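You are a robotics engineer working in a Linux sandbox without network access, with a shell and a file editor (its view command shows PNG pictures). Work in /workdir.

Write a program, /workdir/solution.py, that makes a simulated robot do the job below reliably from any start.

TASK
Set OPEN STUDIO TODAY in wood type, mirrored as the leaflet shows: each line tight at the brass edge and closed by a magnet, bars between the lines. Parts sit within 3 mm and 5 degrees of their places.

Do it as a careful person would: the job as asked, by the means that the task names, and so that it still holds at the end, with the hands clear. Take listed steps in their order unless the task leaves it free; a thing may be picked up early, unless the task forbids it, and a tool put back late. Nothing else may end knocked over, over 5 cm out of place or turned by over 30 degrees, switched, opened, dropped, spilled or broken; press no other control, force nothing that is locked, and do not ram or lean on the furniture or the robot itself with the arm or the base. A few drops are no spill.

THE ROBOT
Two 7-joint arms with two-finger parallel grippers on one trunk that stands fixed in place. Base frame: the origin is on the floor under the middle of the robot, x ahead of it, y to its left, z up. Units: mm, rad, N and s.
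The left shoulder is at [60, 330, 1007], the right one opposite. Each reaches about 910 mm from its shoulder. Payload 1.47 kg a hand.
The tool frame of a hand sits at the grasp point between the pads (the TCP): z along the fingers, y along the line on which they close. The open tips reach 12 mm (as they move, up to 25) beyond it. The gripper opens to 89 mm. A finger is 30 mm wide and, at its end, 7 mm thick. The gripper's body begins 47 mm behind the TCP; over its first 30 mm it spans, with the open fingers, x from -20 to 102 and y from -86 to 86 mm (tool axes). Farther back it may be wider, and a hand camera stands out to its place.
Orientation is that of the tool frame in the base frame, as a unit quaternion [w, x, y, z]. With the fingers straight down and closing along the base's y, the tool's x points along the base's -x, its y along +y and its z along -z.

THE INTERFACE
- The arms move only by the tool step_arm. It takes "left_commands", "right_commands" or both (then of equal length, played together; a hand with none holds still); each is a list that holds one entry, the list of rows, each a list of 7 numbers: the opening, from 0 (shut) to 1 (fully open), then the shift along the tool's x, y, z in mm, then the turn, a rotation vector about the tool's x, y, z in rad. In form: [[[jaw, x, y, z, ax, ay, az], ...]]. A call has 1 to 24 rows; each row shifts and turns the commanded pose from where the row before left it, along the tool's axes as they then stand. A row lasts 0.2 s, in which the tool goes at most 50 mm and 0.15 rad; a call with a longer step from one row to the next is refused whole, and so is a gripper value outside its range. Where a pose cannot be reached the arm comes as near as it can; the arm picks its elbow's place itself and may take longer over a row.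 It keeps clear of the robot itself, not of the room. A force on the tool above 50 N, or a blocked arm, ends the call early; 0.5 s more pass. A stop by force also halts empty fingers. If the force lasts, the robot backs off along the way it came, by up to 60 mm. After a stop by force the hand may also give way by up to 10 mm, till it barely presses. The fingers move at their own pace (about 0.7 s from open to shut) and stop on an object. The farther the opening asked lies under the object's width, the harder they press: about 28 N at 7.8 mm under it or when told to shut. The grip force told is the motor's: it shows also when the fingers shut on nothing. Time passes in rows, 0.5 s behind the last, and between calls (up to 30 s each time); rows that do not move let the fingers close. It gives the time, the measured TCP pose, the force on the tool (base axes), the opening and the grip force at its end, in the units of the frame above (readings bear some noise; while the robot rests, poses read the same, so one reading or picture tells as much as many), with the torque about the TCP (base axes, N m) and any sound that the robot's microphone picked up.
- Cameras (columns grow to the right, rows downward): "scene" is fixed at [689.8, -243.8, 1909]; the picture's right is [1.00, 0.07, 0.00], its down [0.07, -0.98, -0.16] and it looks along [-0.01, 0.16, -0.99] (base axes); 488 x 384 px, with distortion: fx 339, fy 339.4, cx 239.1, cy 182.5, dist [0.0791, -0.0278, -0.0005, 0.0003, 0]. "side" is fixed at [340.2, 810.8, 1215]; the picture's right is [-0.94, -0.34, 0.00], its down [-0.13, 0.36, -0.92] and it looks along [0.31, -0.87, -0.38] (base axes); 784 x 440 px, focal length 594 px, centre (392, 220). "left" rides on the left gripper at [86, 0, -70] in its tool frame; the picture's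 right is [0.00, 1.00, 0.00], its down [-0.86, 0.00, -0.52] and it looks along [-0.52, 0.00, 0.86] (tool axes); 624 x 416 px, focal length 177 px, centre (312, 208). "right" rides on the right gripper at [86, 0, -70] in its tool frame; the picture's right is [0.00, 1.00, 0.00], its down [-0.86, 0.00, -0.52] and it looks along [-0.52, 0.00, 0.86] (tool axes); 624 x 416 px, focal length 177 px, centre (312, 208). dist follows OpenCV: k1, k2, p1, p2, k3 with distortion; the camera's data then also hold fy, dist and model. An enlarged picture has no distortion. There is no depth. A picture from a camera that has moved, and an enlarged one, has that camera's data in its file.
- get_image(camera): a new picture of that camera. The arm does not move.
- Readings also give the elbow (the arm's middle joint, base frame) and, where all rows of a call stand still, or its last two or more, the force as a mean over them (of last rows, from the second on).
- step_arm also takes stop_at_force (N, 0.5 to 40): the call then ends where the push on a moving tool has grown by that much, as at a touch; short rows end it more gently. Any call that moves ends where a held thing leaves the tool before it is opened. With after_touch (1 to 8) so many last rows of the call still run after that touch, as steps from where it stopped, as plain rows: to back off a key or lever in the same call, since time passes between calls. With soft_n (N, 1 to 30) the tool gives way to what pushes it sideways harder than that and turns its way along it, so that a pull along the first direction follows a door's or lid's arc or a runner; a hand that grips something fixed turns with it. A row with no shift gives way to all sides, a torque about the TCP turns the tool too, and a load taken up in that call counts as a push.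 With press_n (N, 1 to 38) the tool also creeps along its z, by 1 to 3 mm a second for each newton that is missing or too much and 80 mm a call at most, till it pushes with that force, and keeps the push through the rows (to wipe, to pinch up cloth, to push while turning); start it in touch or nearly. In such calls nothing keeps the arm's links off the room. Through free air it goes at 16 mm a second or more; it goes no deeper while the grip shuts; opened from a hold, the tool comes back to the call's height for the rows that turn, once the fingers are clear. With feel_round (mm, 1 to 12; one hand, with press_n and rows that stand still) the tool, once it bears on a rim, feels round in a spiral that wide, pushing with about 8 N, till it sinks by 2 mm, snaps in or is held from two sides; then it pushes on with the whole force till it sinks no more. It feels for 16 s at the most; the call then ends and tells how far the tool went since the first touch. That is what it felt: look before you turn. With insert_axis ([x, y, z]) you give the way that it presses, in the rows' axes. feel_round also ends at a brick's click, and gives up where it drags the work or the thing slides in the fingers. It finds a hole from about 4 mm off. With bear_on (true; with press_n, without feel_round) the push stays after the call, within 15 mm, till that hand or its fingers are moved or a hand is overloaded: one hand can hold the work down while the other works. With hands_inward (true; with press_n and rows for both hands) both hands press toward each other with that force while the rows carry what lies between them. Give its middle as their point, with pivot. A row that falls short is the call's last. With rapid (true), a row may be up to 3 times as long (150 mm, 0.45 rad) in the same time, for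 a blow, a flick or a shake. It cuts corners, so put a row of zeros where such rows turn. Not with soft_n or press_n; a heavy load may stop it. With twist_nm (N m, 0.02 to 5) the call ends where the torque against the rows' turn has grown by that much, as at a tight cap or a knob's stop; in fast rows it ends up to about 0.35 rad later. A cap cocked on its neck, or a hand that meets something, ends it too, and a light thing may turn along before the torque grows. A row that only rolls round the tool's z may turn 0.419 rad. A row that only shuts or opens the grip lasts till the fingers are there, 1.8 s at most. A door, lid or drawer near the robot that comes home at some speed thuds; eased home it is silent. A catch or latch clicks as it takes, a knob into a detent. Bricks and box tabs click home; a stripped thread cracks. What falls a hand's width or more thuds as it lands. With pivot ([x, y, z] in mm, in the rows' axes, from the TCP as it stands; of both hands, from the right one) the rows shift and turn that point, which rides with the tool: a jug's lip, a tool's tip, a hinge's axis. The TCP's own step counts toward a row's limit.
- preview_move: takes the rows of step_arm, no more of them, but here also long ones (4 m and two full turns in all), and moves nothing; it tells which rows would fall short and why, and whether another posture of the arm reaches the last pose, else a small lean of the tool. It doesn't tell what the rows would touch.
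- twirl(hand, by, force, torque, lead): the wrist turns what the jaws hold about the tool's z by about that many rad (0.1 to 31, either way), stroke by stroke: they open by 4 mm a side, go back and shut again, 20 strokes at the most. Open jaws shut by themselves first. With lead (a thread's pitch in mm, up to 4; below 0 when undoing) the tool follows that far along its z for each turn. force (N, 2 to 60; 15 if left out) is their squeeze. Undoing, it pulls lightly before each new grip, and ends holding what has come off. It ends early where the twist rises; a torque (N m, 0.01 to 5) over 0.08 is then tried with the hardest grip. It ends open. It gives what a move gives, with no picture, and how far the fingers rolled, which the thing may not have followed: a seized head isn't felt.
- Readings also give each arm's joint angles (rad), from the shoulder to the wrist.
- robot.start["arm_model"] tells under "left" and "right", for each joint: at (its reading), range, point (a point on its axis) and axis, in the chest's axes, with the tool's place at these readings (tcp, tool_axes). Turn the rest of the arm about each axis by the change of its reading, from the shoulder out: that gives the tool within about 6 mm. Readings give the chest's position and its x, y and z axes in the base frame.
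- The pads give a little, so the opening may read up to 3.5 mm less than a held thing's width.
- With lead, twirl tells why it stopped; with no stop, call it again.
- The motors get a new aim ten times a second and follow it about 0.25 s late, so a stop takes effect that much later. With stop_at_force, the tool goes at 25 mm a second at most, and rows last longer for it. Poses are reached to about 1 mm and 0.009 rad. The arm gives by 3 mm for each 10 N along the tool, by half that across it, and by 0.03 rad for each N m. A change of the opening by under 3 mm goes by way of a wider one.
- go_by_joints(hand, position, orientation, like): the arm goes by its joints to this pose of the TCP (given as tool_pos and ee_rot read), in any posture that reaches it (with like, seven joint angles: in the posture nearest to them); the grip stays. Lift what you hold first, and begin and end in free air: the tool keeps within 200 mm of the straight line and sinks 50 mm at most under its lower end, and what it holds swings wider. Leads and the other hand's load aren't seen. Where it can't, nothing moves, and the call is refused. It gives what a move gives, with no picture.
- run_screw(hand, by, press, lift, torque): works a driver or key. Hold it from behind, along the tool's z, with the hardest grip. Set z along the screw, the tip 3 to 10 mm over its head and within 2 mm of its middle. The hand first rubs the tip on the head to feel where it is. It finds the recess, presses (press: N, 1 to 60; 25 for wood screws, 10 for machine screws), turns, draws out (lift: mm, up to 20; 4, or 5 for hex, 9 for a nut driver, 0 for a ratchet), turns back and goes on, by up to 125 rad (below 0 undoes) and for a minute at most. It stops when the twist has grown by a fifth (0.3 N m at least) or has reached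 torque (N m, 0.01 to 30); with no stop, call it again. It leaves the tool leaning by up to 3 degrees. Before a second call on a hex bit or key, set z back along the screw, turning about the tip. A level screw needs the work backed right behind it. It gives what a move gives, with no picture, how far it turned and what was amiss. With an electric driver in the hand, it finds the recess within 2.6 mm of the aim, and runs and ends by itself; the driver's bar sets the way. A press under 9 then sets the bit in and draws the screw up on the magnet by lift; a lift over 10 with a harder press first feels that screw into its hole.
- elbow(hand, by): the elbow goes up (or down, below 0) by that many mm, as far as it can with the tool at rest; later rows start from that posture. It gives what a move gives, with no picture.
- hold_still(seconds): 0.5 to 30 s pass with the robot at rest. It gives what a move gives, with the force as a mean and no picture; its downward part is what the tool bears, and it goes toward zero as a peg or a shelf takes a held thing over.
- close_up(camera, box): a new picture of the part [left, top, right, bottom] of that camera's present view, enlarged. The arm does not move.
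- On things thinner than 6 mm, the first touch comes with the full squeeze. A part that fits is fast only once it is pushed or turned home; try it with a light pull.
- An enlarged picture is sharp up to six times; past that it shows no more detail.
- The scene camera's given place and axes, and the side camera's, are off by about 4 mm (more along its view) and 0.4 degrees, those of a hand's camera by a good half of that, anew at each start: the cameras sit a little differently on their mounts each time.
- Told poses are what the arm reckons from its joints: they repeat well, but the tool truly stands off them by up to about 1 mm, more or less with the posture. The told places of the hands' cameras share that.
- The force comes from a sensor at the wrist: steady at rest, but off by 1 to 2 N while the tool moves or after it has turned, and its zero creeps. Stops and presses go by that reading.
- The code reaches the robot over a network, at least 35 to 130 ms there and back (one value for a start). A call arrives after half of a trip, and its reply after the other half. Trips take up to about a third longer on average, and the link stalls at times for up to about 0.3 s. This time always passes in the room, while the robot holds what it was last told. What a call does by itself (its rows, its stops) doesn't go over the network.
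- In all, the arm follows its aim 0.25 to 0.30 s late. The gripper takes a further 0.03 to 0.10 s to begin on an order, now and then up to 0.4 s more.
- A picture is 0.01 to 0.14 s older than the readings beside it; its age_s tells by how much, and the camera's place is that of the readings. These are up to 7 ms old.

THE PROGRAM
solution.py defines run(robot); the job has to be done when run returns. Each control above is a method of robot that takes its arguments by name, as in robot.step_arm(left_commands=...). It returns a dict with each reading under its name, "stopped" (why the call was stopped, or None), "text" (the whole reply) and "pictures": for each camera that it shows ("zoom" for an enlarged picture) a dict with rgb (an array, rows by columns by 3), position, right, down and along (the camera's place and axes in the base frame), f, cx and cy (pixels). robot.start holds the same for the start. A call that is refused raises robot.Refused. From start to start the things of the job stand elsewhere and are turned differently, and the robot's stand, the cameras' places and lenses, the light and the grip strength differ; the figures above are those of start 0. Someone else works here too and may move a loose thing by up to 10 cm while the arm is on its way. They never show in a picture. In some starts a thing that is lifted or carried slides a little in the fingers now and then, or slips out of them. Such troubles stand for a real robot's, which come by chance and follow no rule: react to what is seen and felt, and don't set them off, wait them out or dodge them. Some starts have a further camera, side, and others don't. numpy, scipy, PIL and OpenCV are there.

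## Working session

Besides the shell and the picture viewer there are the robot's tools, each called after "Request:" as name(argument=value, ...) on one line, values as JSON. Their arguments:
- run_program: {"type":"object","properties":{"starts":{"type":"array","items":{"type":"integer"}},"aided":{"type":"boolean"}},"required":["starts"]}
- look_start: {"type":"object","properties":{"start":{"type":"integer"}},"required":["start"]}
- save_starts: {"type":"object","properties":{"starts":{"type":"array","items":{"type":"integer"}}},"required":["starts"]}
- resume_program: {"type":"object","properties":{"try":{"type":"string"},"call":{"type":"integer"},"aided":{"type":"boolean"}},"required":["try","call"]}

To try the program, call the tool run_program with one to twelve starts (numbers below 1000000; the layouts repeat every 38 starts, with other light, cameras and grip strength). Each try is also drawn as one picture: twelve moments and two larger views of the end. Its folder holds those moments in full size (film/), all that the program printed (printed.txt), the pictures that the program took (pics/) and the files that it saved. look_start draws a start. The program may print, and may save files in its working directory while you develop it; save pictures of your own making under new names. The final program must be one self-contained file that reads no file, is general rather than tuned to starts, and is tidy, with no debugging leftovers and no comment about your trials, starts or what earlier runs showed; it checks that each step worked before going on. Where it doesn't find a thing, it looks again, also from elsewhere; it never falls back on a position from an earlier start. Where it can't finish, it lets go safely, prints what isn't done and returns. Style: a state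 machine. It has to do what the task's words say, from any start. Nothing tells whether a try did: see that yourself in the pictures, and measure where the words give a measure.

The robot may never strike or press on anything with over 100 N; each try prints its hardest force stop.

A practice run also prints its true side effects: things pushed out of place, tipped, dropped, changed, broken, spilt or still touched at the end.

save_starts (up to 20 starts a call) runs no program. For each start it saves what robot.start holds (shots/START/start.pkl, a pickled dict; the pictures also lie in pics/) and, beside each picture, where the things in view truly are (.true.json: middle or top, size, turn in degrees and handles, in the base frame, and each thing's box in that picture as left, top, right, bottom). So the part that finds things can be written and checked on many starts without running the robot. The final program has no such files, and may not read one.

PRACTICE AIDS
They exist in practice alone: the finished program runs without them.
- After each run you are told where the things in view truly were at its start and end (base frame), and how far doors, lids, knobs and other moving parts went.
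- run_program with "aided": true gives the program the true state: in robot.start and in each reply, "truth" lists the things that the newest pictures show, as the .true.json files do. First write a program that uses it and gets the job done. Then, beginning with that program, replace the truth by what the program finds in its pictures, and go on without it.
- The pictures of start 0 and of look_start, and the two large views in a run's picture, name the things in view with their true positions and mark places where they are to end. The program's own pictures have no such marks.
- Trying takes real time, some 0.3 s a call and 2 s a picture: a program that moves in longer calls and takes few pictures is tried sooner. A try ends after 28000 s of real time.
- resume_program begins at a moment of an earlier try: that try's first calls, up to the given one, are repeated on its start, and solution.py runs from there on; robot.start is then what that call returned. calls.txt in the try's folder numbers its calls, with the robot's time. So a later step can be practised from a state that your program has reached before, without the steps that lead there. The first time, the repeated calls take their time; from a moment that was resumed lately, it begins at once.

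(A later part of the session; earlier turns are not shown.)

```bash
cd /workdir; cat src/80_job.py
```

```text
# --------------------------------------------------------------------------- the job

OVERVIEWS = tuple(product((520, 680, 360), (-70, 90, -230)))
STATIONS = ((35, 170), (35, 380), (35, -170), (35, -380))
ENTRY_GAP = 4.0
CARRY_HEIGHT, HOVER = 32.0, 1.8
ATTEMPTS_PER_SLOT = 14


class Compositor:
    """The job as a state machine: each state does one step, checks it, and returns the state to go on with."""

    def __init__(self, robot):
        JOB[:] = [self]  # DBG
        self.arms = [Arm(robot, "right"), Arm(robot, "left")]
        self.arm = None
        self.overviews = self.places_to_look()
        self.slots = leaflet_order()
        self.parts, self.leaflet = [], []
        self.setbacks, self.attempts = Setbacks(), Counter()
        self.slot = self.part = self.transfer = self.planner = self.lost_at = None
        self.surveys = self.inspections = 0

    # ---- what is known

    def occupants(self):
        """The parts that sit in their slots; in a line they count only as far as it is unbroken from the brass."""
        seated, broken = {}, set()
        for slot in self.slots:
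            part = next((part for part in self.parts if slot.holds(part)), None)
            if part and slot.line not in broken:
                seated[slot] = part
            elif slot.line is not None:
                broken.add(slot.line)
        return seated

    def loose_parts(self):
        seated = self.occupants().values()
        return [part for part in self.parts if part not in seated]

    def strays(self):
        """The loose parts in the chase, in the order in which they can be taken out."""
        inside = [part for part in self.loose_parts() if in_chase(part.place)]
        return sorted(inside, key=lambda part: -part.place @ [0, 1, 30])

    def boxes(self, but=None):
        return [part.box for part in self.parts if part is not but]

    def boxes_near(self, spot, but=None):
        """What may hide a part at a spot, or blend with it."""
        reach = 40 + (BAR if but is None else but.kind).high.max()
        return [part.box for part in self.parts
                if part is not but and np.linalg.norm(part.place - spot) < reach + part.kind.high.max()]

    def terrain(self, but=None):
        return Terrain(self.boxes(but) + self.leaflet)

    def planner_for(self, part):
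        clear_of_lines = [other.box for other in self.parts
                          if other is not part and channel_of(other.kind, other.T) is None]
        return Planner(self.arms, self.terrain(part), Terrain(clear_of_lines + self.leaflet), self.setbacks)

    def entries(self, slot):
        """The poses at which a part is lowered into its line, a little way off its neighbour."""
        if slot.line is None:
            return slot.poses
        lags = [other.offset(part)[1] for other, part in self.occupants().items() if other.line == slot.line]
        return [shifted(T, (ENTRY_GAP + max([0.0] + lags)) * Y) for T in slot.poses]

    # ---- moving and looking

    def use(self, arm):
        """Gives one arm the press to itself; False if the other cannot make way."""
        if self.arm not in (arm, None) and not self.park():
            return False
        self.arm = arm
        return True

    def route(self, start, goal, load=None):
        """The stops on the lowest way on which the working hand, and the points of its load, pass over everything."""
        arm, terrain = self.arm, self.terrain(None if load is None else self.part)
        points = hand_points(round(max(arm.opening, arm.jaw * FULL_OPENING)))
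        points = points if load is None else np.vstack([points, load])
        for level in min(start[2, 3], goal[2, 3]) + np.arange(0, 300, 10):
            ends = [shifted(T, max(0.0, level - T[2, 3]) * Z) for T in (start, goal)]
            if all(terrain.headroom(apply(T, points), 10) > 10 for T in ends[:1] + arm.path(*ends, 20)):
                break
        return ends + [goal]

    def travel(self, goal, load=None, onward=()):
        """Takes the working hand to a pose, provided that it can get there and through the onward stops."""
        stops = self.route(self.arm.aim, goal, load)
        return self.arm.can_follow(*stops, *onward) and self.arm.move(*stops, rest=3)

    def reach(self, goal, load=None, onward=()):
        """Travels to a pose; if need be, the arm first takes up another posture at its rest pose."""
        arm, arm.stopped = self.arm, None
        for posture in (ELBOW_OUT, ELBOW_UP):
            if self.travel(goal, load, onward):
                return True
            if arm.stopped or not self.park(load):
                return False
            arm.swing_to_rest(posture)
        return self.travel(goal, load, onward)

    def park(self, load=None):
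        """Takes the working hand to its rest pose, by another way where the straight one is barred."""
        arm = self.arm
        if arm.resting or self.travel(arm.rest_pose, load):
            return True
        for share, lift in ((0.5, 0), (0.25, 40), (0.0, 100)):
            way = (arm.rest_pose - arm.aim)[:3, 3]
            if self.travel(shifted(arm.aim, share * way + lift * Z), load) and self.travel(arm.rest_pose, load):
                return True
        return arm.aim[2, 3] > 130 and any(arm.swing_to_rest(posture) for posture in (ELBOW_OUT, ELBOW_UP))

    def look_at(self, spot, reach, **choices):
        """Brings a hand's camera over a spot; False if neither gets there."""
        terrain = self.terrain()
        arms = sorted(self.arms, key=lambda arm: np.linalg.norm(spot - arm.shoulder) - 60 * (arm is self.arm))
        for go, count, arm in [(self.travel, 6, arms[0]), (self.reach, 1, arms[0]), (self.reach, 3, arms[1])]:
            for T in islice(lookouts(arm, terrain, spot, reach, **choices), count):
                arm.open_on_the_way(FULL_OPENING)
                if self.use(arm) and go(T):
                    return True
        return False

    def anchor(self):
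        """Sets the working arm's frame anew by the chase, which is under its camera."""
        views = [self.arm.view_of(CHASE_CORNERS, 3)]
        for end in (-1, 1):
            rim = corners((-CHASE_INNER[0], -end * BRASS_Y, 0), (CHASE_INNER[0], end * CHASE_OUTER[1], WALL_HEIGHT))
            if views[0].contains(views[0].project(rim.mean(0))) and views[0].scale_at(rim.mean(0)) < 1.6:
                views.append(self.arm.view_of(rim, 3))
        T, fit = fit_chase_closely(views, self.boxes())
        log("  anchor", T[:3, 3].round(2), round(heading(T[:3, 0]), 2), round(fit.support, 2), fit.count, len(views))  # DBG
        if fit.support > 0.45 and fit.count > 60:
            self.arm.adopt(T)

    def review(self):
        """Measures all that is set; False if no camera gets over the chase."""
        seated = self.occupants()
        if not self.look_at(np.zeros(3), 230):
            return False
        self.anchor()
        for line in range(len(LINES)):
            members = [part for slot, part in seated.items() if slot.line == line]
            if members:
                self.measure(members)
        return True

    def scan(self, spot, radius):
        """Recognises the parts that plainly stand round a spot, from where the camera is; gives the doubtful spots."""
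        wide, views, doubtful = self.arm.wide_view(), [], []
        for material in ("brown", "red", "wood"):
            margin = 20 + max(np.linalg.norm(kind.high) for kind in KINDS[material])
            tried = []
            while True:
                seed = next((seed for seed, _ in self.unexplained(wide, material)
                             if np.linalg.norm((seed - spot)[:2]) < radius and on_desk(seed, self.surveys)
                             and all(np.linalg.norm(seed - other) > 4 for other in tried)), None)
                if seed is None:
                    break
                frame = seed + corners((-margin, -margin, 0), (margin, margin, 0))
                view = next((view for view in views if view.contains(view.project(frame)).all()
                             and (material == "brown" or view.scale_at(seed) > 2)), None)
                if view is None:
                    view = self.arm.view_of(seed, margin + 25)
                    views.append(view)
                part = self.identify(view, material, seed)
                if is_plain(part):
                    self.parts.append(part)
                else:
                    tried.append(seed)
                    doubtful.append((material, seed))
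        return doubtful

    def trusted(self, material=None):
        return [part for part in self.parts if not part.doubted and material in (None, part.kind.material)]

    def fresh(self, view, material, parts):
        """The pixels of a material's colour that neither the parts nor the press and the hand account for."""
        known = covered(view, chase_boxes()[5::2] + self.leaflet + view.finger_boxes(), 2.5)
        for other in KINDS:
            shown = covered(view, [part.box for part in parts if part.kind.material == other], 2.5)
            known |= shown if other == material else shown & view.mask(other, DEEP_SHADE)
        return view.mask(material) & ~known

    def unexplained(self, view, material):
        """The patches of a material's colour that no trusted part accounts for."""
        return blobs(view, self.fresh(view, material, self.trusted()), LEAST_AREA[material])

    def missing(self, material):
        """The kinds of a material of which not all parts are found."""
        lacking = Counter(slot.kind for slot in self.slots) - Counter(part.kind for part in self.parts)
        return [kind for kind in lacking if kind.material == material]

    def is_new(self, part):
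        return part is not None and all(np.linalg.norm(part.place - other.place) > 11 for other in self.parts)

    def identify(self, view, material, spot):
        """The unknown bar or upright part that a view shows at a spot, or None."""
        near = next((blob for blob in self.unexplained(view, material) if np.linalg.norm(blob[0] - spot) < 35), None)
        if near is None:
            return None
        unknown = covered(view, view.finger_boxes() + [part.box for part in self.trusted()], 0.5)
        guesses = (bar_guesses(view, *near) if material == "brown"
                   else upright_guesses(view, KINDS[material], *near, unknown))
        others = self.boxes_near(spot)
        part = right_way_up(view, best_of((refined(view, kind, T, others) for kind, T in guesses), LIKELY), others)
        note(part, material, spot, 1)  # DBG
        return part if self.is_new(part) else None

    def make_out(self, views, material, spot, likely):
        """The missing part that views from several sides show at a spot, however it lies; or None."""
        others = self.boxes_near(spot)
        parts = [triangulated(views, likely.kind, likely.T, others)] if likely else []
        fresh = [self.fresh(view, material, self.parts) for view in views]
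        hull = (BarLine(views, spot, fresh, others) if material == "brown"
                else Hull(views, material, spot, fresh, others, self.terrain()))
        for kind in self.missing(material):
            if all(part.match < SURE or not part.upright for part in parts):
                parts += [triangulated(views, kind, T, others) for T in hull.guesses(kind)]
        note(best_of(parts, SEEN), material, spot, len(views), [round(p.match, 2) for p in parts])  # DBG
        return best_of(filter(self.is_new, parts), SEEN)

    def study(self, material, spot):
        """The part at a spot, as seen from above and, unless it plainly stands upright, from the sides; or None.

        A magnet that lies foot up may show no red from above.
        """
        views, part = [], None
        if self.look_at(spot, 200):
            views.append(self.arm.view_of(spot, 130 if material == "brown" else 65))
            seeds = [seed for seed, _ in self.unexplained(views[0], material) if np.linalg.norm(seed - spot) < 35]
            if seeds:
                spot, part = seeds[0], self.identify(views[0], material, seeds[0])
            elif material != "red" or any(np.linalg.norm(other.place - spot) < 35 for other in self.trusted(material)):
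                return None
        if material == "brown" or is_plain(part):
            return part
        for rolls in ((60, 90, 30), (-60, -90, -30), (150, -150, 0)):
            if self.look_at(spot, 230, leans=(55, 40), rolls=rolls):
                views.append(self.arm.view_of(spot, 55))
        return self.make_out(views, material, spot, part) or part if views[1:] else part

    def resolve(self, doubtful):
        """Takes a closer look at the unexplained spots, as long as parts are missing."""
        seen = []
        for material, spot in doubtful:
            known = [part.place for part in self.trusted(material)]
            if all(np.linalg.norm(spot - other) > 16 for other in known + seen):
                seen.append(spot)
                while self.missing(material) and (part := self.study(material, spot)):
                    self.parts.append(part)

    # ---- the states

    def stow(self):
        """Takes both hands to their rest poses, from which the way to the press is open."""
        self.arm = None
        for arm in self.arms:
            arm.adopt(arm.base)
            arm.lens = Lens()
            arm.move(shifted(arm.aim, max(0.0, WORK_HEIGHT + 290 - arm.aim[2, 3]) * Z), rest=0)
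            arm.move(arm.rest_pose)
            if not arm.swing_to_rest(ELBOW_OUT) and not arm.swing_to_rest(ELBOW_UP) and not arm.resting:
                print("The {} arm cannot make way, and nothing is set.".format(arm.side))
                return None
        return self.find_press

    def find_press(self):
        """Looks for the chase from above, from one place after another; each guess is checked in a close-up."""
        right = self.arm = self.arms[0]
        for x, y in self.overviews:
            spot = np.array([x, y, WORK_HEIGHT])
            above = tool_down(heading(spot - right.shoulder) + 150)
            right.move(pose(above, (np.clip(x - 40, 330, 600), y, WORK_HEIGHT + 300)), rest=3)
            overview = right.view_of(spot + corners((-160, -160, 0), (160, 160, 0)), 0)
            for guess in chase_guesses(overview, WORK_HEIGHT, 4):
                T, fit = fit_chase_coarsely(right.view_of(apply(guess, CHASE_CORNERS), 10), guess)
                log("press", x, y, T[:3, 3].round(1), round(fit.support, 2), fit.count)  # DBG
                if fit.support > 0.55 and fit.count > 300:
                    for arm in self.arms:
                        arm.adopt(pose(T[:3, :3], (*T[:2, 3], WORK_HEIGHT)))
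                    return self.calibrate
        print("The chase was not found, and nothing is set.")
        return None

    def places_to_look(self):
        """Where the chase is sought: where the scene camera seems to show it, then all over the desk."""
        for guess in chase_guesses(self.arms[0].scene_view(), WORK_HEIGHT, 2):
< truncated lines 295-443 >
... = arm.view_of(part.kind.corners(part.T), 10)
        seen = seen_again(view, part, self.boxes_near(part.place, part))
        log("  hover", round(seen.match, 2), (seen.place - part.place).round(1), round(degrees_between(seen.T, part.T), 1), "z %.1f" % seen.place[2])  # DBG
        if seen.match < (0.8 if part.upright else 0.5):
            self.parts.remove(part)
            again = self.identify(view, part.kind.material, part.place)
            if again and again.match > max(0.8, seen.match + 0.03):
                self.parts.append(again)
                return self.choose
            self.parts.append(part)
            if seen.match < max(PLAUSIBLE, 0.8 - 0.1 * self.attempts[self.slot]):
                return self.stumbled("the part is not where it was")
        elsewhere, part.T = distance(seen.T, part.T) > 15 or degrees_between(seen.T, part.T) > 45, seen.T
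        room, costs = self.planner.pick(part.kind, part.T, grip)
        if elsewhere or costs[self.arms.index(arm)] == np.inf:
            return self.choose
        self.transfer = self.transfer._replace(gap=min(room, gap))
        return self.grasp if grip.width else self.drag

    def drag(self):
        """Slides the part to a freer place, with the shut fingers pressing lightly on its top."""
        _, arm, grip, _, goal = self.transfer
        tool = grip.at(self.part.T)
        self.setbacks.add(arm, tool)
        arm.open_on_the_way(0)
        arm.move(shifted(tool, 8 * Z), step=10)
        if arm.feel(shifted(tool, -5 * Z), 3, 1.2):
            pressed = shifted(arm.aim, -1.5 * Z)
            arm.move(pressed, shifted(pressed, (goal - self.part.T)[:3, 3]), step=4, rest=0, stop_at_force=20)
            log("  dragged", (arm.tool - tool)[:3, 3].round(1), arm.force.round(1), arm.stopped)  # DBG
        arm.move(shifted(arm.aim, 30 * Z), step=10, rest=0)
        self.lost_at = goal[:3, 3]
        return self.search

    def grasp(self):
        """Takes hold of the part and lifts it."""
        mishap = self.take_hold()
        if mishap:
            return self.stumbled(mishap)
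        self.arm.move(shifted(self.arm.aim, 15 * Z), step=5, rest=0)
        return self.carry

    def take_hold(self):
        """Lowers the fingers round the part and shuts them; if that fails, draws back and tells why."""
        _, arm, grip, gap, _ = self.transfer
        tool = grip.at(self.part.T)
        arm.open_on_the_way(grip.span + 2 * gap)
        arm.move(tool @ BACK_OFF, rest=0)
        if arm.feel(tool, 5, 4) and distance(arm.tool, tool) > 2.5:
            arm.move(tool @ BACK_OFF, rest=0)
            return "the fingers met something"
        arm.set_opening(0)
        log("  shut", round(arm.opening, 1), "of", grip.width, (arm.tool - tool)[:3, 3].round(1), arm.force.round(1))  # DBG
        if not self.holding():
            arm.set_opening(max(grip.span, arm.opening) + 2 * gap)
            arm.move(tool @ BACK_OFF, rest=0)
            return "the grip was not the part's width"
        self.part.T = tool @ inverse(grip.tool)
        self.transfer = self.transfer._replace(grip=Grip(grip.tool, grip.width))
        return None

    @property
    def load(self):
        """Points on the part as it is to be held, in the tool's frame."""
        return apply(inverse(self.transfer.grip.tool), self.part.kind.body.points[::3])

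    def holding(self):
        return -4.5 < self.arm.opening - self.transfer.grip.width < 1.5

    def carry(self):
        """Takes the part over its goal."""
        _, arm, grip, _, goal = self.transfer
        tool = goal @ grip.tool
        arrived = self.holding() and self.reach(shifted(tool, CARRY_HEIGHT * Z), self.load, [tool])
        if not self.holding() or not arrived and arm.stopped and "force" not in arm.stopped:
            arm.play([arm.aim] * 3)
            if not self.holding():
                return self.dropped()
        if not arrived:
            return self.put_back
        return self.set_in if in_chase(goal[:3, 3]) else self.put_down

    def put_back(self):
        """Returns a part that cannot be set as it is held, and has a look at where it was to go."""
        self.setbacks.add(self.arm, self.part.T @ self.transfer.grip.tool)
        if self.set_down(self.part.T):
            self.lost_at = self.transfer.goal[:3, 3]
            return self.search
        return self.dropped()

    def put_down(self):
        """Sets the part down on the bed; looks at it if it was tipped, and at the chase if it came from there."""
        origin, goal = self.part.place, self.transfer.goal
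        if not self.set_down(goal):
            return self.dropped()
        tipped = np.abs(goal[2, :3]).max() < 0.99
        self.lost_at = goal[:3, 3] if tipped else origin
        return self.search if tipped or in_chase(origin) else self.choose

    def set_down(self, T):
        """Lowers the held part till it touches, near the pose T, and lets go; False if it is gone from the fingers."""
        arm, tool = self.arm, T @ self.transfer.grip.tool
        if distance(arm.aim, shifted(tool, CARRY_HEIGHT * Z)) > 3:
            self.reach(shifted(tool, CARRY_HEIGHT * Z), self.load)
        if arm.feel(shifted(tool, 7 * Z), 5, 5):
            arm.feel(shifted(tool, 7 * Z), 6, 2.5)
        if arm.tool[2, 3] < tool[2, 3] + 9:
            arm.feel(shifted(tool, -4 * Z), 3, 1.5)
        log("  down", (arm.tool - tool)[:3, 3].round(1), arm.force.round(1))  # DBG
        if not self.holding():
            return False
        self.part.T = pose(levelled(T), T[:3, 3])
        self.let_go(4.0)
        return True

    def let_go(self, gap):
        self.arm.set_opening(self.transfer.grip.width + 2 * gap)
        self.arm.move(shifted(self.arm.aim, 15 * Z), step=7.5, rest=0)
        self.arm.move(shifted(self.arm.aim, 25 * Z), rest=3)

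    def in_hand(self):
        """Where the held part truly is in the tool's frame, or None."""
        arm, kind = self.arm, self.part.kind
        expected = arm.tool @ inverse(self.transfer.grip.tool)
        view, others = arm.view_of(kind.corners(expected), 8), self.boxes_near(expected[:3, 3], self.part)
        seen = held_part(view, kind, expected, others)
        log("  in hand", round(seen.match, 2), (seen.place - expected[:3, 3]).round(2), np.degrees(rotation_vector(seen.T[:3, :3] @ expected[:3, :3].T)).round(2))  # DBG
        if seen.match < PLAUSIBLE:
            return None
        self.transfer = self.transfer._replace(grip=Grip(inverse(seen.T) @ arm.tool, self.transfer.grip.width))
        return seen.T

    def set_in(self):
        """Lowers the part into its channel or notches, and pushes a letter or magnet tight toward the brass."""
        arm, slot, origin = self.arm, self.slot, self.part.T
        for across, back in ((0.0, 0), (0.6, 3), (-0.6, 3), (1.2, 6), (-1.2, 6)):
            self.part.T = arm.tool @ inverse(self.transfer.grip.tool)
            self.anchor()
            self.part.T = origin
            if self.in_hand() is None:
                return self.put_back if self.holding() else self.dropped()
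            tool = shifted(self.transfer.goal @ self.transfer.grip.tool, (across, back * (slot.line is not None), 0))
            tips = apply(tool, hand_points(round(arm.opening)))[:, 2].min()
            drop = max(0.3, 1.0 - tips) if slot.line is None else max(HOVER, WALL_HEIGHT + 0.8 - tips)
            if drop > 7 or arm.slack(shifted(tool, 15 * Z)) < 2:
                return self.put_back
            self.lower(tool, drop)
            log("  lowered", (arm.tool - tool)[:3, 3].round(2), "drop %.1f" % drop, arm.force.round(1), bool(arm.stopped))  # DBG
            if not self.holding():
                return self.dropped()
            height = arm.tool[2, 3] - tool[2, 3]
            if height < drop + 3:
                break
            arm.move(shifted(tool, CARRY_HEIGHT * Z), step=10, rest=3)
            if back > 3 and height > WALL_HEIGHT + 4:
                return self.put_back
        else:
            return self.put_back
        return self.seat

    def lower(self, tool, drop):
        """Goes down to `drop` over the tool pose, trimming the arm's drift on the way; ends early at a touch."""
        arm = self.arm
        arm.move(shifted(tool, 27 * Z), rest=0)
        for height, trim in ((WALL_HEIGHT + 7, 1.0), (WALL_HEIGHT + 2.5, 0.6)):
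            if not arm.move(shifted(tool, height * Z), step=3, rest=1, trim=trim, stop_at_force=5):
                return
            log("  above", (arm.tool - tool)[:3, 3].round(2), np.degrees(rotation_vector(arm.tool[:3, :3] @ tool[:3, :3].T)).round(2))  # DBG
        arm.play([shifted(tool, height * Z) for height in np.linspace(WALL_HEIGHT + 1.5, drop, 11)], stop_at_force=12)

    def seat(self):
        """Slides a held letter or magnet toward the brass until it bears lightly there, and lets go of the part."""
        arm, slot, grip = self.arm, self.slot, self.transfer.grip
        if slot.line is not None:
            y = slot.T[1, 3] + (self.transfer.goal[:3, :3] @ grip.tool[:3, 3])[1]
            for force in (1.5, 2.2, 3.0):
                overshoot = 3.0 if slot.kind is MAGNET else 0.4
                arm.feel(shifted(arm.aim, (y - overshoot - arm.aim[1, 3]) * Y), force, 0.5)
                log("  pushed", round(arm.tool[1, 3] - y, 2), arm.force.round(1), bool(arm.stopped))  # DBG
                if arm.tool[1, 3] - y < 0.8:
                    break
            room = apply(arm.tool, hand_points(round(arm.opening)))[:, 2].min() - WALL_HEIGHT - 0.8
            arm.feel(shifted(arm.aim, -np.clip(room, 0.1, HOVER) * Z), 3, 0.6)
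        self.part.T = pose((arm.tool @ inverse(grip.tool))[:3, :3], slot.T[:3, 3])
        self.let_go(RELEASE_GAP)
        return self.check

    def measure(self, parts):
        """Sets the poses of parts in the chase anew from one close-up, and doubts those that do not plainly show."""
        view = self.arm.view_of(np.vstack([part.kind.corners(part.T) for part in parts]), 12)
        for part in parts:
            others, best = self.boxes_near(part.place, part), None
            for lag in (0.0, 3.0, 6.0):
                seen = refined(view, part.kind, shifted(part.T, lag * Y), others, 2.5)
                best = seen if best is None or seen.match > best.match + 0.05 else best
                if best.match >= SURE:
                    break
            log("  measured", part.kind.name, round(best.match, 2), *[(slot.offset(best).round(2), round(min(degrees_between(best.T, T) for T in slot.poses), 1), slot.holds(best)) for slot in [min(self.slots, key=lambda slot: distance(slot.T, best.T))]][0])  # DBG
            part.match, part.doubted = best.match, best.match < 0.8
            if part.match >= SEEN:
                part.T = best.T

    def check(self):
        """Looks whether the part sits in its slot, and whether a magnet has closed its line without a gap."""
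        part, slot = self.part, self.slot
        self.measure([part])
        if part.match < SEEN:
            self.lost_at = part.place
            return self.search
        part.doubted = False
        dx, dy, _ = slot.offset(part)
        if part.kind is MAGNET and (dy > 1.2 or abs(dx) > 1.6) and channel_of(MAGNET, part.T) == slot.line:
            self.attempts[slot] += 1
            if self.attempts[slot] < 4:
                return self.tighten
        for place, other in self.occupants().items():
            if slot.line is not None and place.line == slot.line and slot.holds(part):
                other.T = shifted(other.T, min(0.0, max(dy, 0.0) - place.offset(other)[1]) * Y)
        return self.choose

    def tighten(self):
        """Takes hold of the magnet where it stands, to bring it to the channel's middle and push it up to its line."""
        up, closing = Z, np.round(self.transfer.grip.tool[:3, 1])
        lean = np.degrees(np.arcsin(self.transfer.grip.tool[:3, 0] @ up))
        grip = Grip(*grip_on(MAGNET, up, closing, lean, WALL_HEIGHT + 2.5, -np.round(self.part.T[1, :3])))
        self.transfer = self.transfer._replace(grip=grip, gap=RELEASE_GAP)
        if self.take_hold():
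            return self.choose
        self.arm.move(shifted(self.arm.aim, HOVER * Z - 0.7 * self.slot.offset(self.part)[0] * X), step=1)
        return self.seat

    def stumbled(self, reason):
        """Notes a setback and has another look at the place."""
        print("Trying again for {}: {}.".format(self.slot, reason))
        log("  ", self.arm.stopped, self.arm.joints)  # DBG
        self.setbacks.add(self.arm, self.transfer.grip.at(self.part.T))
        self.lost_at = self.part.place
        return self.search

    def dropped(self):
        print("Trying again for {}: the part left the fingers.".format(self.slot))
        log("  ", self.arm.stopped, self.arm.tool[:3, 3].round())  # DBG
        self.parts.remove(self.part)
        self.lost_at = self.arm.tool[:3, 3].copy()
        self.arm.move(shifted(self.arm.aim, 30 * Z), rest=0)
        return self.search

    def inspect(self):
        """Measures the whole forme once more; whatever is off goes back to being chosen."""
        self.inspections += 1
        before = len(self.occupants())
        if not self.review() or self.inspections > 3:
            return self.finish
        if len(self.occupants()) == before and all(part.match >= SEEN for part in self.occupants().values()):
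            return self.finish
        self.lost_at = np.zeros(3)
        return self.search

    def finish(self):
        """Takes the hands clear and tells what is not done."""
        self.park()
        seated = self.occupants()
        missing = [str(slot) for slot in self.slots if slot not in seated]
        print("Not set: " + ", ".join(missing) + "." if missing else "All three lines are set and closed.")
        return None


def on_desk(spot, surveys):
    """Whether a spot lies in the stretch of desk that is searched; it grows from survey to survey."""
    extra = 50 * min(surveys, 2)
    return -150 < spot[0] < 215 + extra and abs(spot[1]) < 485 + extra


JOB, CALLS = [], [0, __import__("time").time()]  # DBG
def log(*words):  # DBG
    open("log.txt", "a").write("%d %4.0f " % (CALLS[0], __import__("time").time() - CALLS[1]) + " ".join(map(str, words)) + "\n")  # DBG
def note(best, material, spot, n, more=""):  # DBG
    if best: log("  found", best, round(best.match, 2), "z %.1f yaw %.0f" % (best.place[2], heading(best.T[:3, 0])), best.T[2, :3].round(2), n, more)  # DBG
    else: log("  nothing", material, spot.round(), n, more)  # DBG
class Counted:  # DBG
    def __init__(self, robot): self.robot, self.start, self.Refused = robot, robot.start, robot.Refused  # DBG
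    def __getattr__(self, name): CALLS[0] += 1; return getattr(self.robot, name)  # DBG


def run(robot):
    robot = Counted(robot); np.set_printoptions(suppress=True)  # DBG
    state = Compositor(robot).stow
    while state is not None:
        state = state()
```

```bash
cd /workdir; sed -n 292,446p src/80_job.py
```

```text
    def places_to_look(self):
        """Where the chase is sought: where the scene camera seems to show it, then all over the desk."""
        for guess in chase_guesses(self.arms[0].scene_view(), WORK_HEIGHT, 2):
            if 200 < guess[0, 3] < 800 and abs(guess[1, 3]) < 400:
                yield guess[:2, 3]
        yield from OVERVIEWS

    def calibrate(self):
        """Calibrates both hands' cameras on the chase, and notes where the leaflet stands."""
        for arm in self.arms:
            if not (self.use(arm) and any(map(self.calibrate_camera, (150, 180))) and self.touch_floor()):
                return self.stow
        if self.look_at(np.array([90.0, 0, 0]), 380):
            self.leaflet = leaflet_boxes(self.arm.wide_view())
            log("leaflet", self.leaflet[:1] and self.leaflet[0][1:])  # DBG
        return self.survey

    def calibrate_camera(self, height):
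        """Finds how the camera truly sits on the hand, from views of the chase at several rolls."""
        arm, views = self.arm, []
        out = -arm.shoulder * [1, 1, 0]
        spot = out / np.linalg.norm(out) * min(0.0, 670 - np.linalg.norm(out)) + height * Z
        sense = 1 if arm.side == "right" else -1
        for roll, shift in ((140, 0), (50, 0), (-40, 0), (-130, 0), (-130, np.array([-40, -50 * sense, -40]))):
            arm.move(pose(tool_down(heading(out) + sense * roll), spot + shift), rest=4)
            views.append(arm.view_of(CHASE_CORNERS, 5))
        balance_white(views, np.eye(4))
        T, fit = calibrate_lens(views, np.eye(4))
        log("lens", arm.side, fit.x[0, :3].round(1), (fit.x[0, 3:] * 1000).round(1), fit.x[1, :3].round(1), (fit.x[1, 3:] * 1000).round(1), round(fit.support, 2), arm.lens.gain.round(2))  # DBG
        arm.adopt(T)
        return fit.support > 0.5

    def touch_floor(self):
        """Ties the height that the camera sees to the finger tips, by a light touch on the chase's floor."""
        arm = self.arm
        spot = np.array([-50.0, np.sign(arm.shoulder[1]) * 55, tip_reach(30)])
        poses = (pose(tool_down(0, lean), spot) for lean in (0, 10, 20, 30))
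        T = next((T for T in poses if arm.strain(T) < np.inf), None)
        if T is None:
            return False
        arm.open_on_the_way(30)
        arm.move(shifted(T, 70 * Z), shifted(T, 22 * Z))
        arm.feel(shifted(T, 12 * Z), 3, 4)
        touched = arm.feel(shifted(T, -15 * Z), 3, 1.2)
        floor = apply(arm.tool, hand_points(round(arm.opening)))[:, 2].min()
        log("touch", touched, round(floor, 2), arm.force.round(1), round(arm.opening, 1))  # DBG
        arm.open_on_the_way(FULL_OPENING)
        arm.move(shifted(arm.aim, 90 * Z), rest=0)
        if touched:
            arm.lens.offset = inverse(CAMERA_IN_TOOL) @ pose(p=-floor * Z) @ CAMERA_IN_TOOL @ arm.lens.offset
            arm.adopt(pose(p=floor * Z))
        return touched

    def survey(self):
        """Finds all loose parts; each later survey looks from other places and farther out."""
        self.parts = list(self.occupants().values())
        stations = [np.array([x, y, 0.0]) for x, y in STATIONS]
        if self.surveys:
            stretch, shift = [1, 1 + 0.15 * self.surveys, 1], (-1) ** self.surveys * 50 * X
            stations = [np.zeros(3)] + [station * stretch + shift for station in stations]
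        doubtful = []
        for station in stations:
            if self.look_at(station, 300):
                doubtful += self.scan(station, 200 + 40 * self.surveys)
        self.resolve(doubtful)
        self.surveys += 1
        log("survey:", sorted(part.kind.name for part in self.parts))  # DBG
        return self.choose

    def search(self):
        """Looks anew at everything round the spot where a part was lost.

        A set part that does not show is kept in mind as long as a stray one may cover it.
        """
        spot = self.lost_at * [1, 1, 0]
        forgotten = [part for part in self.loose_parts() if np.linalg.norm((part.place - spot)[:2]) < 130]
        self.parts = [part for part in self.parts if part not in forgotten]
        if abs(spot[1]) < CHASE_OUTER[1] + 60:
            self.review()
        doubtful = self.scan(spot, 175) if self.look_at(spot, 300) else []
        self.resolve(doubtful + [(part.kind.material, part.place) for part in forgotten if not part.upright])
        unseen = [part for part in self.parts if part.match < SEEN and part.doubted]
        if unseen and not self.strays():
            self.parts = [part for part in self.parts if part not in unseen]
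            self.lost_at = unseen[0].place
            return self.search
        return self.choose

    def choose(self):
        """Picks the next slot in the leaflet's order, and the transfer that brings it nearer to being filled."""
        seated = self.occupants()
        stuck = {slot.line for slot in self.slots if slot not in seated and self.attempts[slot] > ATTEMPTS_PER_SLOT}
        self.slot = next((slot for slot in self.slots if slot not in seated and slot.line not in stuck), None)
        if self.slot is None or None in stuck:
            return self.inspect
        self.attempts[self.slot] += 1
        usable = [part for part in self.loose_parts() if part.kind is self.slot.kind]
        wanted = self.strays()[:1] or [part for part in usable if part.upright] or usable[:1]
        if not wanted:
            if self.surveys > 5:
                self.attempts[self.slot] += ATTEMPTS_PER_SLOT
                return self.choose
            return self.survey
        plan = next(filter(None, self.plans(wanted)), None)
        if plan:
            self.part, self.planner, self.transfer = plan
            log(str(self.slot), "<-", self.part, self.transfer.arm.side, "cost %.1f gap %.1f" % (self.transfer.cost, self.transfer.gap), "to", self.transfer.goal[:3, 3].round(), "lean", round(np.degrees(np.arccos(min(1, -self.transfer.grip.at(self.part.T)[2, 2])))), "skew", round(heading(self.transfer.grip.skew[:, 0])), "w", self.transfer.grip.width, self.transfer.goal[2, :3].round(1))  # DBG
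            return self.approach
        self.attempts[self.slot] += 3
        self.lost_at = wanted[0].place
        log("no plan for", wanted[0])  # DBG
        return self.search

    def plans(self, wanted):
        """Plans as (part, planner, transfer) or None: to take a wanted part, to clear room round it, to drag it."""
        def onward(planner, part):
            if not part.upright:
                return planner.to_upright(part)
            if part.kind is self.slot.kind and len(self.strays()) <= 1:
                return planner.to_slot(part, self.entries(self.slot))
            return aside(planner, part)

        def aside(planner, part):
            return planner.aside(part.kind, part.T)

        def best(parts, method):
            options = [(part, planner, method(planner, part)) for part in parts for planner in [self.planner_for(part)]]
            return min((option for option in options if option[2]), default=None,
                       key=lambda option: option[2].cost + 0.3 * (option[2].arm is not self.arm))

        leaning = in_chase(wanted[0].place) and tilt_of(wanted[0].T) > 5
        for method in (Planner.extract, onward) if leaning else (onward, Planner.extract):
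            yield best(wanted, method)
        for part in sorted(self.loose_parts(), key=lambda part: distance(part.T, wanted[0].T)):
            if part not in wanted and distance(part.T, wanted[0].T) < 75:
                yield best([part], aside)
        yield best(wanted, Planner.drag)

    def approach(self):
        """Goes over the part and makes sure that it is still there."""
        part, (_, arm, grip, gap, goal) = self.part, self.transfer
        if not self.use(arm):
            return self.finish
        arm.open_on_the_way(grip.span + 2 * gap)
        tool, last = grip.at(part.T), goal @ grip.tool
        onward = [tool] + self.route(shifted(tool, 15 * Z), shifted(last, CARRY_HEIGHT * Z), self.load) + [last]
        if not self.reach(shifted(tool @ BACK_OFF, 15 * Z), onward=onward):
            if arm.stopped:
                return self.stumbled("the way to the part was blocked")
            self.setbacks.add(arm, tool)
            return self.choose
        view = arm.view_of(part.kind.corners(part.T), 10)
        seen = seen_again(view, part, self.boxes_near(part.place, part))
        log("  hover", round(seen.match, 2), (seen.place - part.place).round(1), round(degrees_between(seen.T, part.T), 1), "z %.1f" % seen.place[2])  # DBG
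        if seen.match < (0.8 if part.upright else 0.5):
```

```bash
cd /workdir; cat src/70_planning.py
```

```text
# --------------------------------------------------------------------------- planning

class Slot:
    """The place of one part in the chase; line is None for a bar."""

    def __init__(self, kind, x, y, line):
        self.kind, self.line = kind, line
        self.T = pose(turn(Z, 0 if line is None else -90), (x, y, kind.high[2]))
        self.poses = [self.T, self.T @ pose(turn(Z, 180))] if kind.reversible else [self.T]

    def offset(self, part):
        return part.place - self.T[:3, 3]

    def holds(self, part):
        """Whether the part sits here. A letter may still stand off the brass: the magnet pushes it tight."""
        dx, dy, dz = self.offset(part)
        near = abs(dx) < 2.3 and -2.5 < dy < 12 if self.kind.outlines else np.hypot(dx, dy) < 2.5
        return (part.kind is self.kind and near and abs(dz) < 1.8
                and min(degrees_between(part.T, T) for T in self.poses) < (1.2 if self.line is None else 3.5))

    def __str__(self):
        return "a bar" if self.line is None else "the {} of {}".format(self.kind.name, LINES[self.line])


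def leaflet_order():
    """The slots in the order of the leaflet: the bars, then each line from the brass on, closed by its magnet."""
    slots = [Slot(BAR, x, 0.0, None) for x in (PITCH / 2, -PITCH / 2)]
    for line, word in enumerate(LINES):
        y = BRASS_Y
        for kind in [LETTERS[letter] for letter in word] + [MAGNET]:
            slots.append(Slot(kind, PITCH * (1 - line), y + kind.high[0] - UNDERSIZE / 2, line))
            y += kind.size[0] - UNDERSIZE
    return slots


def channel_of(kind, T):
    """The line in whose channel a letter or magnet at T stands, or None."""
    line = round(1 - T[0, 3] / PITCH)
    inside = 0 <= line < len(LINES) and abs(T[0, 3] - PITCH * (1 - line)) < 4 and abs(T[1, 3]) < -BRASS_Y
    square = T[2, 2] > 0.99 and abs(T[0, 1]) > 0.97
    return line if inside and square and kind is not BAR and T[2, 3] < kind.high[2] + 8 else None


@lru_cache(None)
def hand_points(opening):
    """Points on the hand's edges; all but the fingers are taken as a little larger than they are."""
    points = []
    for low, high in hand_boxes(opening):
        swell, spacing = (0, 4) if high[2] > 0 else (4, 12)
        outline = BoxOutline(np.subtract(low, swell), np.add(high, swell), spacing)
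        points += [outline.points, outline.corners]
    return np.vstack(points)


class Terrain:
    """How high things stand on and round the press, in cells of 1 mm."""

    CORNER, SHAPE = np.array([-260, -700]), np.array([760, 1400])

    def __init__(self, boxes):
        heights = np.full(self.SHAPE, DESK_Z, np.float32)
        bed = (np.eye(4), (-BED_HALF[0], -BED_HALF[1], DESK_Z), (*BED_HALF, BED_Z))
        floor = (np.eye(4), (-CHASE_OUTER[0], -CHASE_OUTER[1], BED_Z), (*CHASE_OUTER, 0))
        solids = [apply(T, corners(low, high)) for T, low, high in [bed, floor] + chase_boxes() + boxes]
        for points in sorted(solids, key=lambda points: points[:, 2].max()):
            cells = np.round(points[:, :2] - self.CORNER).astype(np.int32)[:, ::-1].copy()
            cv2.fillConvexPoly(heights, cv2.convexHull(cells), float(points[:, 2].max()))
        self.widened = {0: heights}

    def heights(self, points, margin):
        """The height of the tallest thing within a margin of each point."""
        if margin not in self.widened:
            disc = cv2.getStructuringElement(cv2.MORPH_ELLIPSE, (2 * margin + 1,) * 2)
            self.widened[margin] = cv2.dilate(self.widened[0], disc)
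        i, j = np.clip(np.round(points[:, :2] - self.CORNER), 0, self.SHAPE - 1).astype(int).T
        return self.widened[margin][i, j]

    def headroom(self, points, margin):
        """How far the points stay above all that lies within a margin of them."""
        return float((points[:, 2] - self.heights(points, margin)).min())

    def admits(self, T, opening, margin, headroom=0.7):
        return self.headroom(apply(T, hand_points(round(opening))), margin) >= headroom

    def free_spots(self, count):
        """Spots on the bed with room round them, the roomiest and nearest to the chase first."""
        room = cv2.distanceTransform(np.uint8(self.widened[0] <= BED_Z), cv2.DIST_L2, 5)
        grid = np.array(list(product(range(-80, 81, 10), range(-320, 321, 10))))
        room = room[tuple((grid - self.CORNER).T)]
        spots = []
        for k in np.argsort(np.abs(grid) @ [0.01, 0.03] - np.minimum(room, 46)):
            if room[k] > 30 and all(np.linalg.norm(grid[k] - spot) > 55 for spot in spots):
                spots.append(grid[k])
        return spots[:count]


class Grip:
    """The tool's pose in the frame of a held part. A skewed grip comes at an angle, and turns the part as it shuts."""

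    def __init__(self, tool, width, cost=0.0, skew=0.0, span=None):
        self.tool, self.width, self.cost, self.skew = tool, width, cost, turn(Z, skew)
        self.span = width if span is None else span

    def at(self, T):
        """The tool's pose for taking a part that rests at T."""
        return pose(self.skew @ T[:3, :3], T[:3, 3]) @ self.tool


Transfer = namedtuple("Transfer", "cost arm grip gap goal")
PAD = np.array(list(product(np.linspace(-PAD_HALF_WIDTH, PAD_HALF_WIDTH, 21), [0], np.linspace(-30, 0, 21))))
GAPS = ((7.0, 3, 0.0), (4.0, 2, 1.0), (2.5, 1, 3.0))
RELEASE_GAP = 2.5
BACK_OFF = pose(p=(0, 0, -25))


def grip_on(kind, up, closing, lean, height, lead=None, next_up=None):
    """The tool's pose in the frame of a part that is held across `closing`, the tips `height` over its base.

    The fingers stay behind the face `lead`, which is to meet a neighbour, and clear of the ground
    when the part is put down with next_up on top.
    """
    side = np.cross(closing, -up)
    R = np.c_[side, closing, -up] @ turn(Y, lean)
    pad = PAD @ R.T
    tip = up * (height - kind.high @ np.abs(up) - (pad @ up).min())
    level = (pad + tip) @ up - kind.body_high @ np.abs(up)
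    tip = tip - side * (pad[level < 0] @ side).mean()
    if lead is not None:
        tip = tip - lead * max(0.0, ((pad + tip)[level < 7] @ lead).max() + 2.0 - kind.high @ np.abs(lead))
    if next_up is not None:
        base = (corners(kind.low, kind.high) @ next_up).min()
        tip = tip + side / (side @ next_up) * max(0.0, base + 2.5 - ((pad + tip) @ next_up).min())
    width = float(kind.size @ np.abs(closing))
    return pose(R, tip - R[:, 2] * tip_reach(width - 2)), width


def grips(kind, start, goal):
    """The grips with which a part could be taken from the pose start to the pose goal, the best first."""
    leads = {tuple(-np.round(T[1, :3])) for T in (start, goal) if channel_of(kind, T) is not None}
    up, next_up = up_axis(start), goal[2, :3]
    if len(leads) > 1:
        return []
    if up @ next_up < 0.9:
        return tipping_grips(kind, tuple(up), tuple(next_up.round(3)))
    return line_grips(kind, *leads) if leads else free_grips(kind, tuple(up), not in_chase(goal[:3, 3]))


def closings(kind, *normals):
    """The part's axes, square to all the normals, across which the fingers reach."""
    return [axis for axis in np.vstack([np.eye(3), -np.eye(3)])
            if np.abs(np.array(normals) @ axis).max() < 0.1 and kind.size @ np.abs(axis) < 60]


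def by_cost(grips):
    return sorted(grips, key=lambda grip: grip.cost)


@lru_cache(None)
def line_grips(kind, lead):
    """Grips that keep the fingers over the bars, and behind the face that meets the neighbour in the line."""
    top = kind.body_high[2] + kind.high[2]
    return by_cost(Grip(*grip_on(kind, Z, closing, lean, top - depth, np.array(lead)), cost + (lean / 15) ** 2)
                   for closing in closings(kind, Z, lead) for lean in range(-30, 31, 5)
                   for depth, cost in ((9.0, 0.0), (6.8, 1.0)))


@lru_cache(None)
def free_grips(kind, up, may_skew):
    """Grips at any height and lean, for a part that stays on the face that it rests on."""
    up, found = np.array(up), []
    top = (kind.body_high + kind.high) @ np.abs(up)
    heights = ((0.25, 0), (0.6, 1), (0.75, 3))
    for closing, lean, (share, cost) in product(closings(kind, up), range(-50, 51, 10), heights):
        tool, width = grip_on(kind, up, closing, lean, share * top)
        for skew in (0, 18, -18, 32, -32) if may_skew else (0,):
            span = kind.size @ np.abs(turn(up, skew) @ closing)
            if span < 60:
                found.append(Grip(tool, width, cost + (lean / 25) ** 2 + abs(skew) ** 0.5, skew, span))
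    return by_cost(found)


@lru_cache(None)
def tipping_grips(kind, up, next_up):
    """Leaning grips with which a part can be put down on its next face."""
    up, next_up = np.array(up), np.array(next_up)
    found = []
    for closing, lean in product(closings(kind, up, next_up), (20, 25, 30, 50, 55, 60)):
        sense = np.sign(np.cross(closing, up) @ next_up)
        found.append(Grip(*grip_on(kind, up, closing, sense * lean, 2.5, next_up=next_up), abs(lean - 40) / 10))
    return by_cost(found)


def any_grips(kind, start):
    """Grips from above on a part that lies anyhow, down to a nip on one corner; the more pad on it, the better."""
    found = []
    places = np.array(list(product(range(-21, 22, 3), [0], np.arange(-20, 13, 2.5))))
    for closing, angle in product(closings(kind, 0 * Z), range(0, 360, 15)):
        side = turn(closing, angle) @ np.roll(np.abs(closing), 1)
        R, width = np.c_[side, closing, np.cross(side, closing)], float(kind.size @ np.abs(closing))
        lean = np.degrees(np.arccos(np.clip(-start[2, :3] @ R[:, 2], -1, 1)))
        if lean < 50:
            pads = (places[:, None] + PAD) @ R.T
            shares = np.all((pads > kind.body_low + 0.5) & (pads < kind.body_high - 0.5), -1).mean(1)
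            found += [Grip(pose(R, R @ (place - tip_reach(width - 2) * Z)), width, 0.6 / share + (lean / 30) ** 2)
                      for place, share in zip(places, shares) if share > 0.045]
    return by_cost(found)


def dragging_grips(kind, start):
    """Poses of the shut fingers on top of a part that rests at the pose start."""
    top = apply(start, kind.high * up_axis(start))
    for lean, yaw, shift in product((0, 20, 40), range(0, 360, 30), (0 * X, 5 * X, -5 * X, 5 * Y, -5 * Y)):
        R = tool_down(heading(start[:3, np.abs(start[2, :3]).argmin()]) + yaw, lean)
        contact = R @ (-PAD_HALF_WIDTH * np.sign(lean), 0, tip_reach(0))
        yield Grip(inverse(start) @ pose(R, top + shift - contact), 0.0, lean / 10 + np.abs(shift).sum() / 5)


class Planner:
    """Finds the easiest way to take one part somewhere, directly or by way of a free spot on the bed."""

    def __init__(self, arms, terrain, beside_lines, setbacks):
        self.arms, self.terrain, self.beside_lines, self.setbacks = arms, terrain, beside_lines, setbacks
        self._picks = {}

    def pick(self, kind, start, grip):
        """The widest gap between the fingers and the part that there is room for, and what it costs each arm."""
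        tool = grip.at(start)
        key = tool.round(2).tobytes()
        if key not in self._picks:
            strains = [max(arm.strain(T) for T in (tool, shifted(tool @ BACK_OFF, 30 * Z)))
                       + self.setbacks.cost(arm, tool) for arm in self.arms]
            terrain, gaps = ((self.terrain, GAPS) if channel_of(kind, start) is None
                             else (self.beside_lines, ((RELEASE_GAP, 0, 0.0),)))
            fitting = ((gap, cost + np.array(strains)) for gap, margin, cost in gaps if min(strains) < np.inf
                       and all(terrain.admits(T, grip.span + 2 * gap, margin) for T in (tool, tool @ BACK_OFF))
                       and terrain.admits(tool, grip.width, margin))
            self._picks[key] = next(fitting, (0.0, np.full(len(self.arms), np.inf)))
        return self._picks[key]

    def can_release(self, kind, goal, grip):
        tool, opening = goal @ grip.tool, grip.width + 2 * RELEASE_GAP
        if in_chase(goal[:3, 3]):
            return self.beside_lines.admits(shifted(tool, 3 * Z), opening, 0)
        fits = self.terrain.headroom(apply(goal, kind.body.points), 4) > -1
        return fits and self.terrain.admits(tool, opening + 3, 2)

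    def direct(self, kind, start, goals, choice=None):
        """The cheapest single transfer from the start to one of the goals, or None; choice lists the grips to use."""
        best = None
        for goal in goals:
            for grip in grips(kind, start, goal) if choice is None else choice:
                if best and grip.cost >= best.cost:
                    break
                gap, costs = self.pick(kind, start, grip)
                tool = goal @ grip.tool
                for arm, cost in zip(self.arms, costs + grip.cost):
                    if cost < (best.cost if best else np.inf):
                        cost += max(arm.strain(tool), arm.strain(shifted(tool, 45 * Z)))
                        if cost < (best.cost if best else np.inf) and self.can_release(kind, goal, grip):
                            best = Transfer(cost, arm, grip, gap, goal)
        return best

    def resting_poses(self, kind, attitude):
        """Poses on the free spots of the bed, in every direction."""
        for spot, yaw in product(self.terrain.free_spots(5), range(0, 360, 30)):
            R = turn(Z, yaw) @ attitude
            yield pose(R, (*spot, BED_Z + kind.high @ np.abs(R[2])))

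    def aside(self, kind, start, then=None):
        """The cheapest transfer to a free spot, with the cost then(pose) of going on from there counted in."""
        best = None
        for goal in self.resting_poses(kind, levelled_at_zero(start)):
            first = self.direct(kind, start, [goal])
            if first and (best is None or first.cost + DETOUR < best.cost):
                second = then(goal) if then else first._replace(cost=0.0)
                if second and (best is None or first.cost + DETOUR + second.cost < best.cost):
                    best = first._replace(cost=first.cost + DETOUR + second.cost)
        return best

    def to_slot(self, part, goals):
        """The next transfer on an upright part's way to its slot, or None."""
        best = self.direct(part.kind, part.T, goals)
        if best and best.cost < DETOUR + 1:
            return best
        detour = self.aside(part.kind, part.T, lambda T: self.direct(part.kind, T, goals))
        return cheapest([best, detour])

    def tip_up(self, kind, start):
        """A transfer that turns a fallen part by a quarter toward upright; the last degrees it falls by itself."""
        up = up_axis(start)
        next_up = Z if up[2] == 0 else X
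        top = np.cos(np.radians(10)) * next_up + np.sin(np.radians(10)) * up
        axis = np.cross(up, next_up)
        return self.direct(kind, start, self.resting_poses(kind, np.array([axis, np.cross(top, axis), top])))

    def to_upright(self, part):
        """The next transfer on a fallen part's way to standing upright, or None."""
        return self.tip_up(part.kind, part.T) or self.aside(part.kind, part.T, lambda T: self.tip_up(part.kind, T))

    def extract(self, part):
        """A transfer to a free spot with any grip that there is room for, ending upright if it can; or None."""
        kind, start = part.kind, part.T
        choice = list(islice((grip for grip in any_grips(kind, start) if self.pick(kind, start, grip)[0]), 60))
        upright, alike = (self.direct(kind, start, self.resting_poses(kind, attitude), choice)
                          for attitude in (np.eye(3), levelled_at_zero(start)))
        return cheapest([upright, alike and alike._replace(cost=alike.cost + 2.0)])

    def drag(self, part):
        """A way to slide a part that the fingers cannot get round to where they can, or None."""
        kind, plans = part.kind, []
        for length, way in product((15, 30, 60), (turn(Z, yaw) @ X for yaw in range(0, 360, 45))):
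            track = [shifted(part.T, step * way) for step in range(5, length + 1, 5)]
            if all(self.terrain.headroom(apply(T, kind.body.points), 0) > -3 for T in track) and any(
                    self.pick(kind, track[-1], grip)[0] for grip in free_grips(kind, tuple(up_axis(part.T)), False)):
                for grip in dragging_grips(kind, part.T):
                    (gap, first), (_, last) = (self.pick(kind, T, grip) for T in (part.T, track[-1]))
                    plans += [Transfer(grip.cost + cost + length / 10, arm, grip, gap, track[-1])
                              for arm, cost in zip(self.arms, first + last) if cost < np.inf]
        return cheapest(plans)


DETOUR = 4.0


def levelled_at_zero(T):
    """The orientation in which a part rests on the same face as at T, squared to the press."""
    up = up_axis(T)
    ahead = np.roll(np.abs(up), 1)
    return np.array([ahead, np.cross(up, ahead), up])


def cheapest(transfers):
    return min(filter(None, transfers), key=lambda transfer: transfer.cost, default=None)


class Setbacks:
    """The tool poses at which something went wrong; they and their like are chosen less readily."""

    def __init__(self):
        self.poses = []

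    def add(self, arm, tool):
        self.poses.append((arm, tool))

    def cost(self, arm, tool):
        return 3.0 * sum(other is arm and distance(T, tool) < 25 and degrees_between(T, tool) < 25
                         for other, T in self.poses)


SIGHT = np.array([-0.2, 0.0, 0.98])


def lookouts(arm, terrain, spot, reach, leans=(0, 15, 30, 45, -15), rolls=(0, 45, -45, 90, -90, 135, -135)):
    """Tool poses from which the hand's camera has a spot in clear view, at the given reach."""
    for lean, roll in product(leans, rolls):
        R = tool_down(heading(spot - arm.shoulder) + roll, lean)
        T = pose(R, spot - R @ (CAMERA_IN_TOOL[:3, 3] + reach * SIGHT))
        if arm.strain(T) < 4 and terrain.admits(T, FULL_OPENING, 10, 15):
            yield T
```

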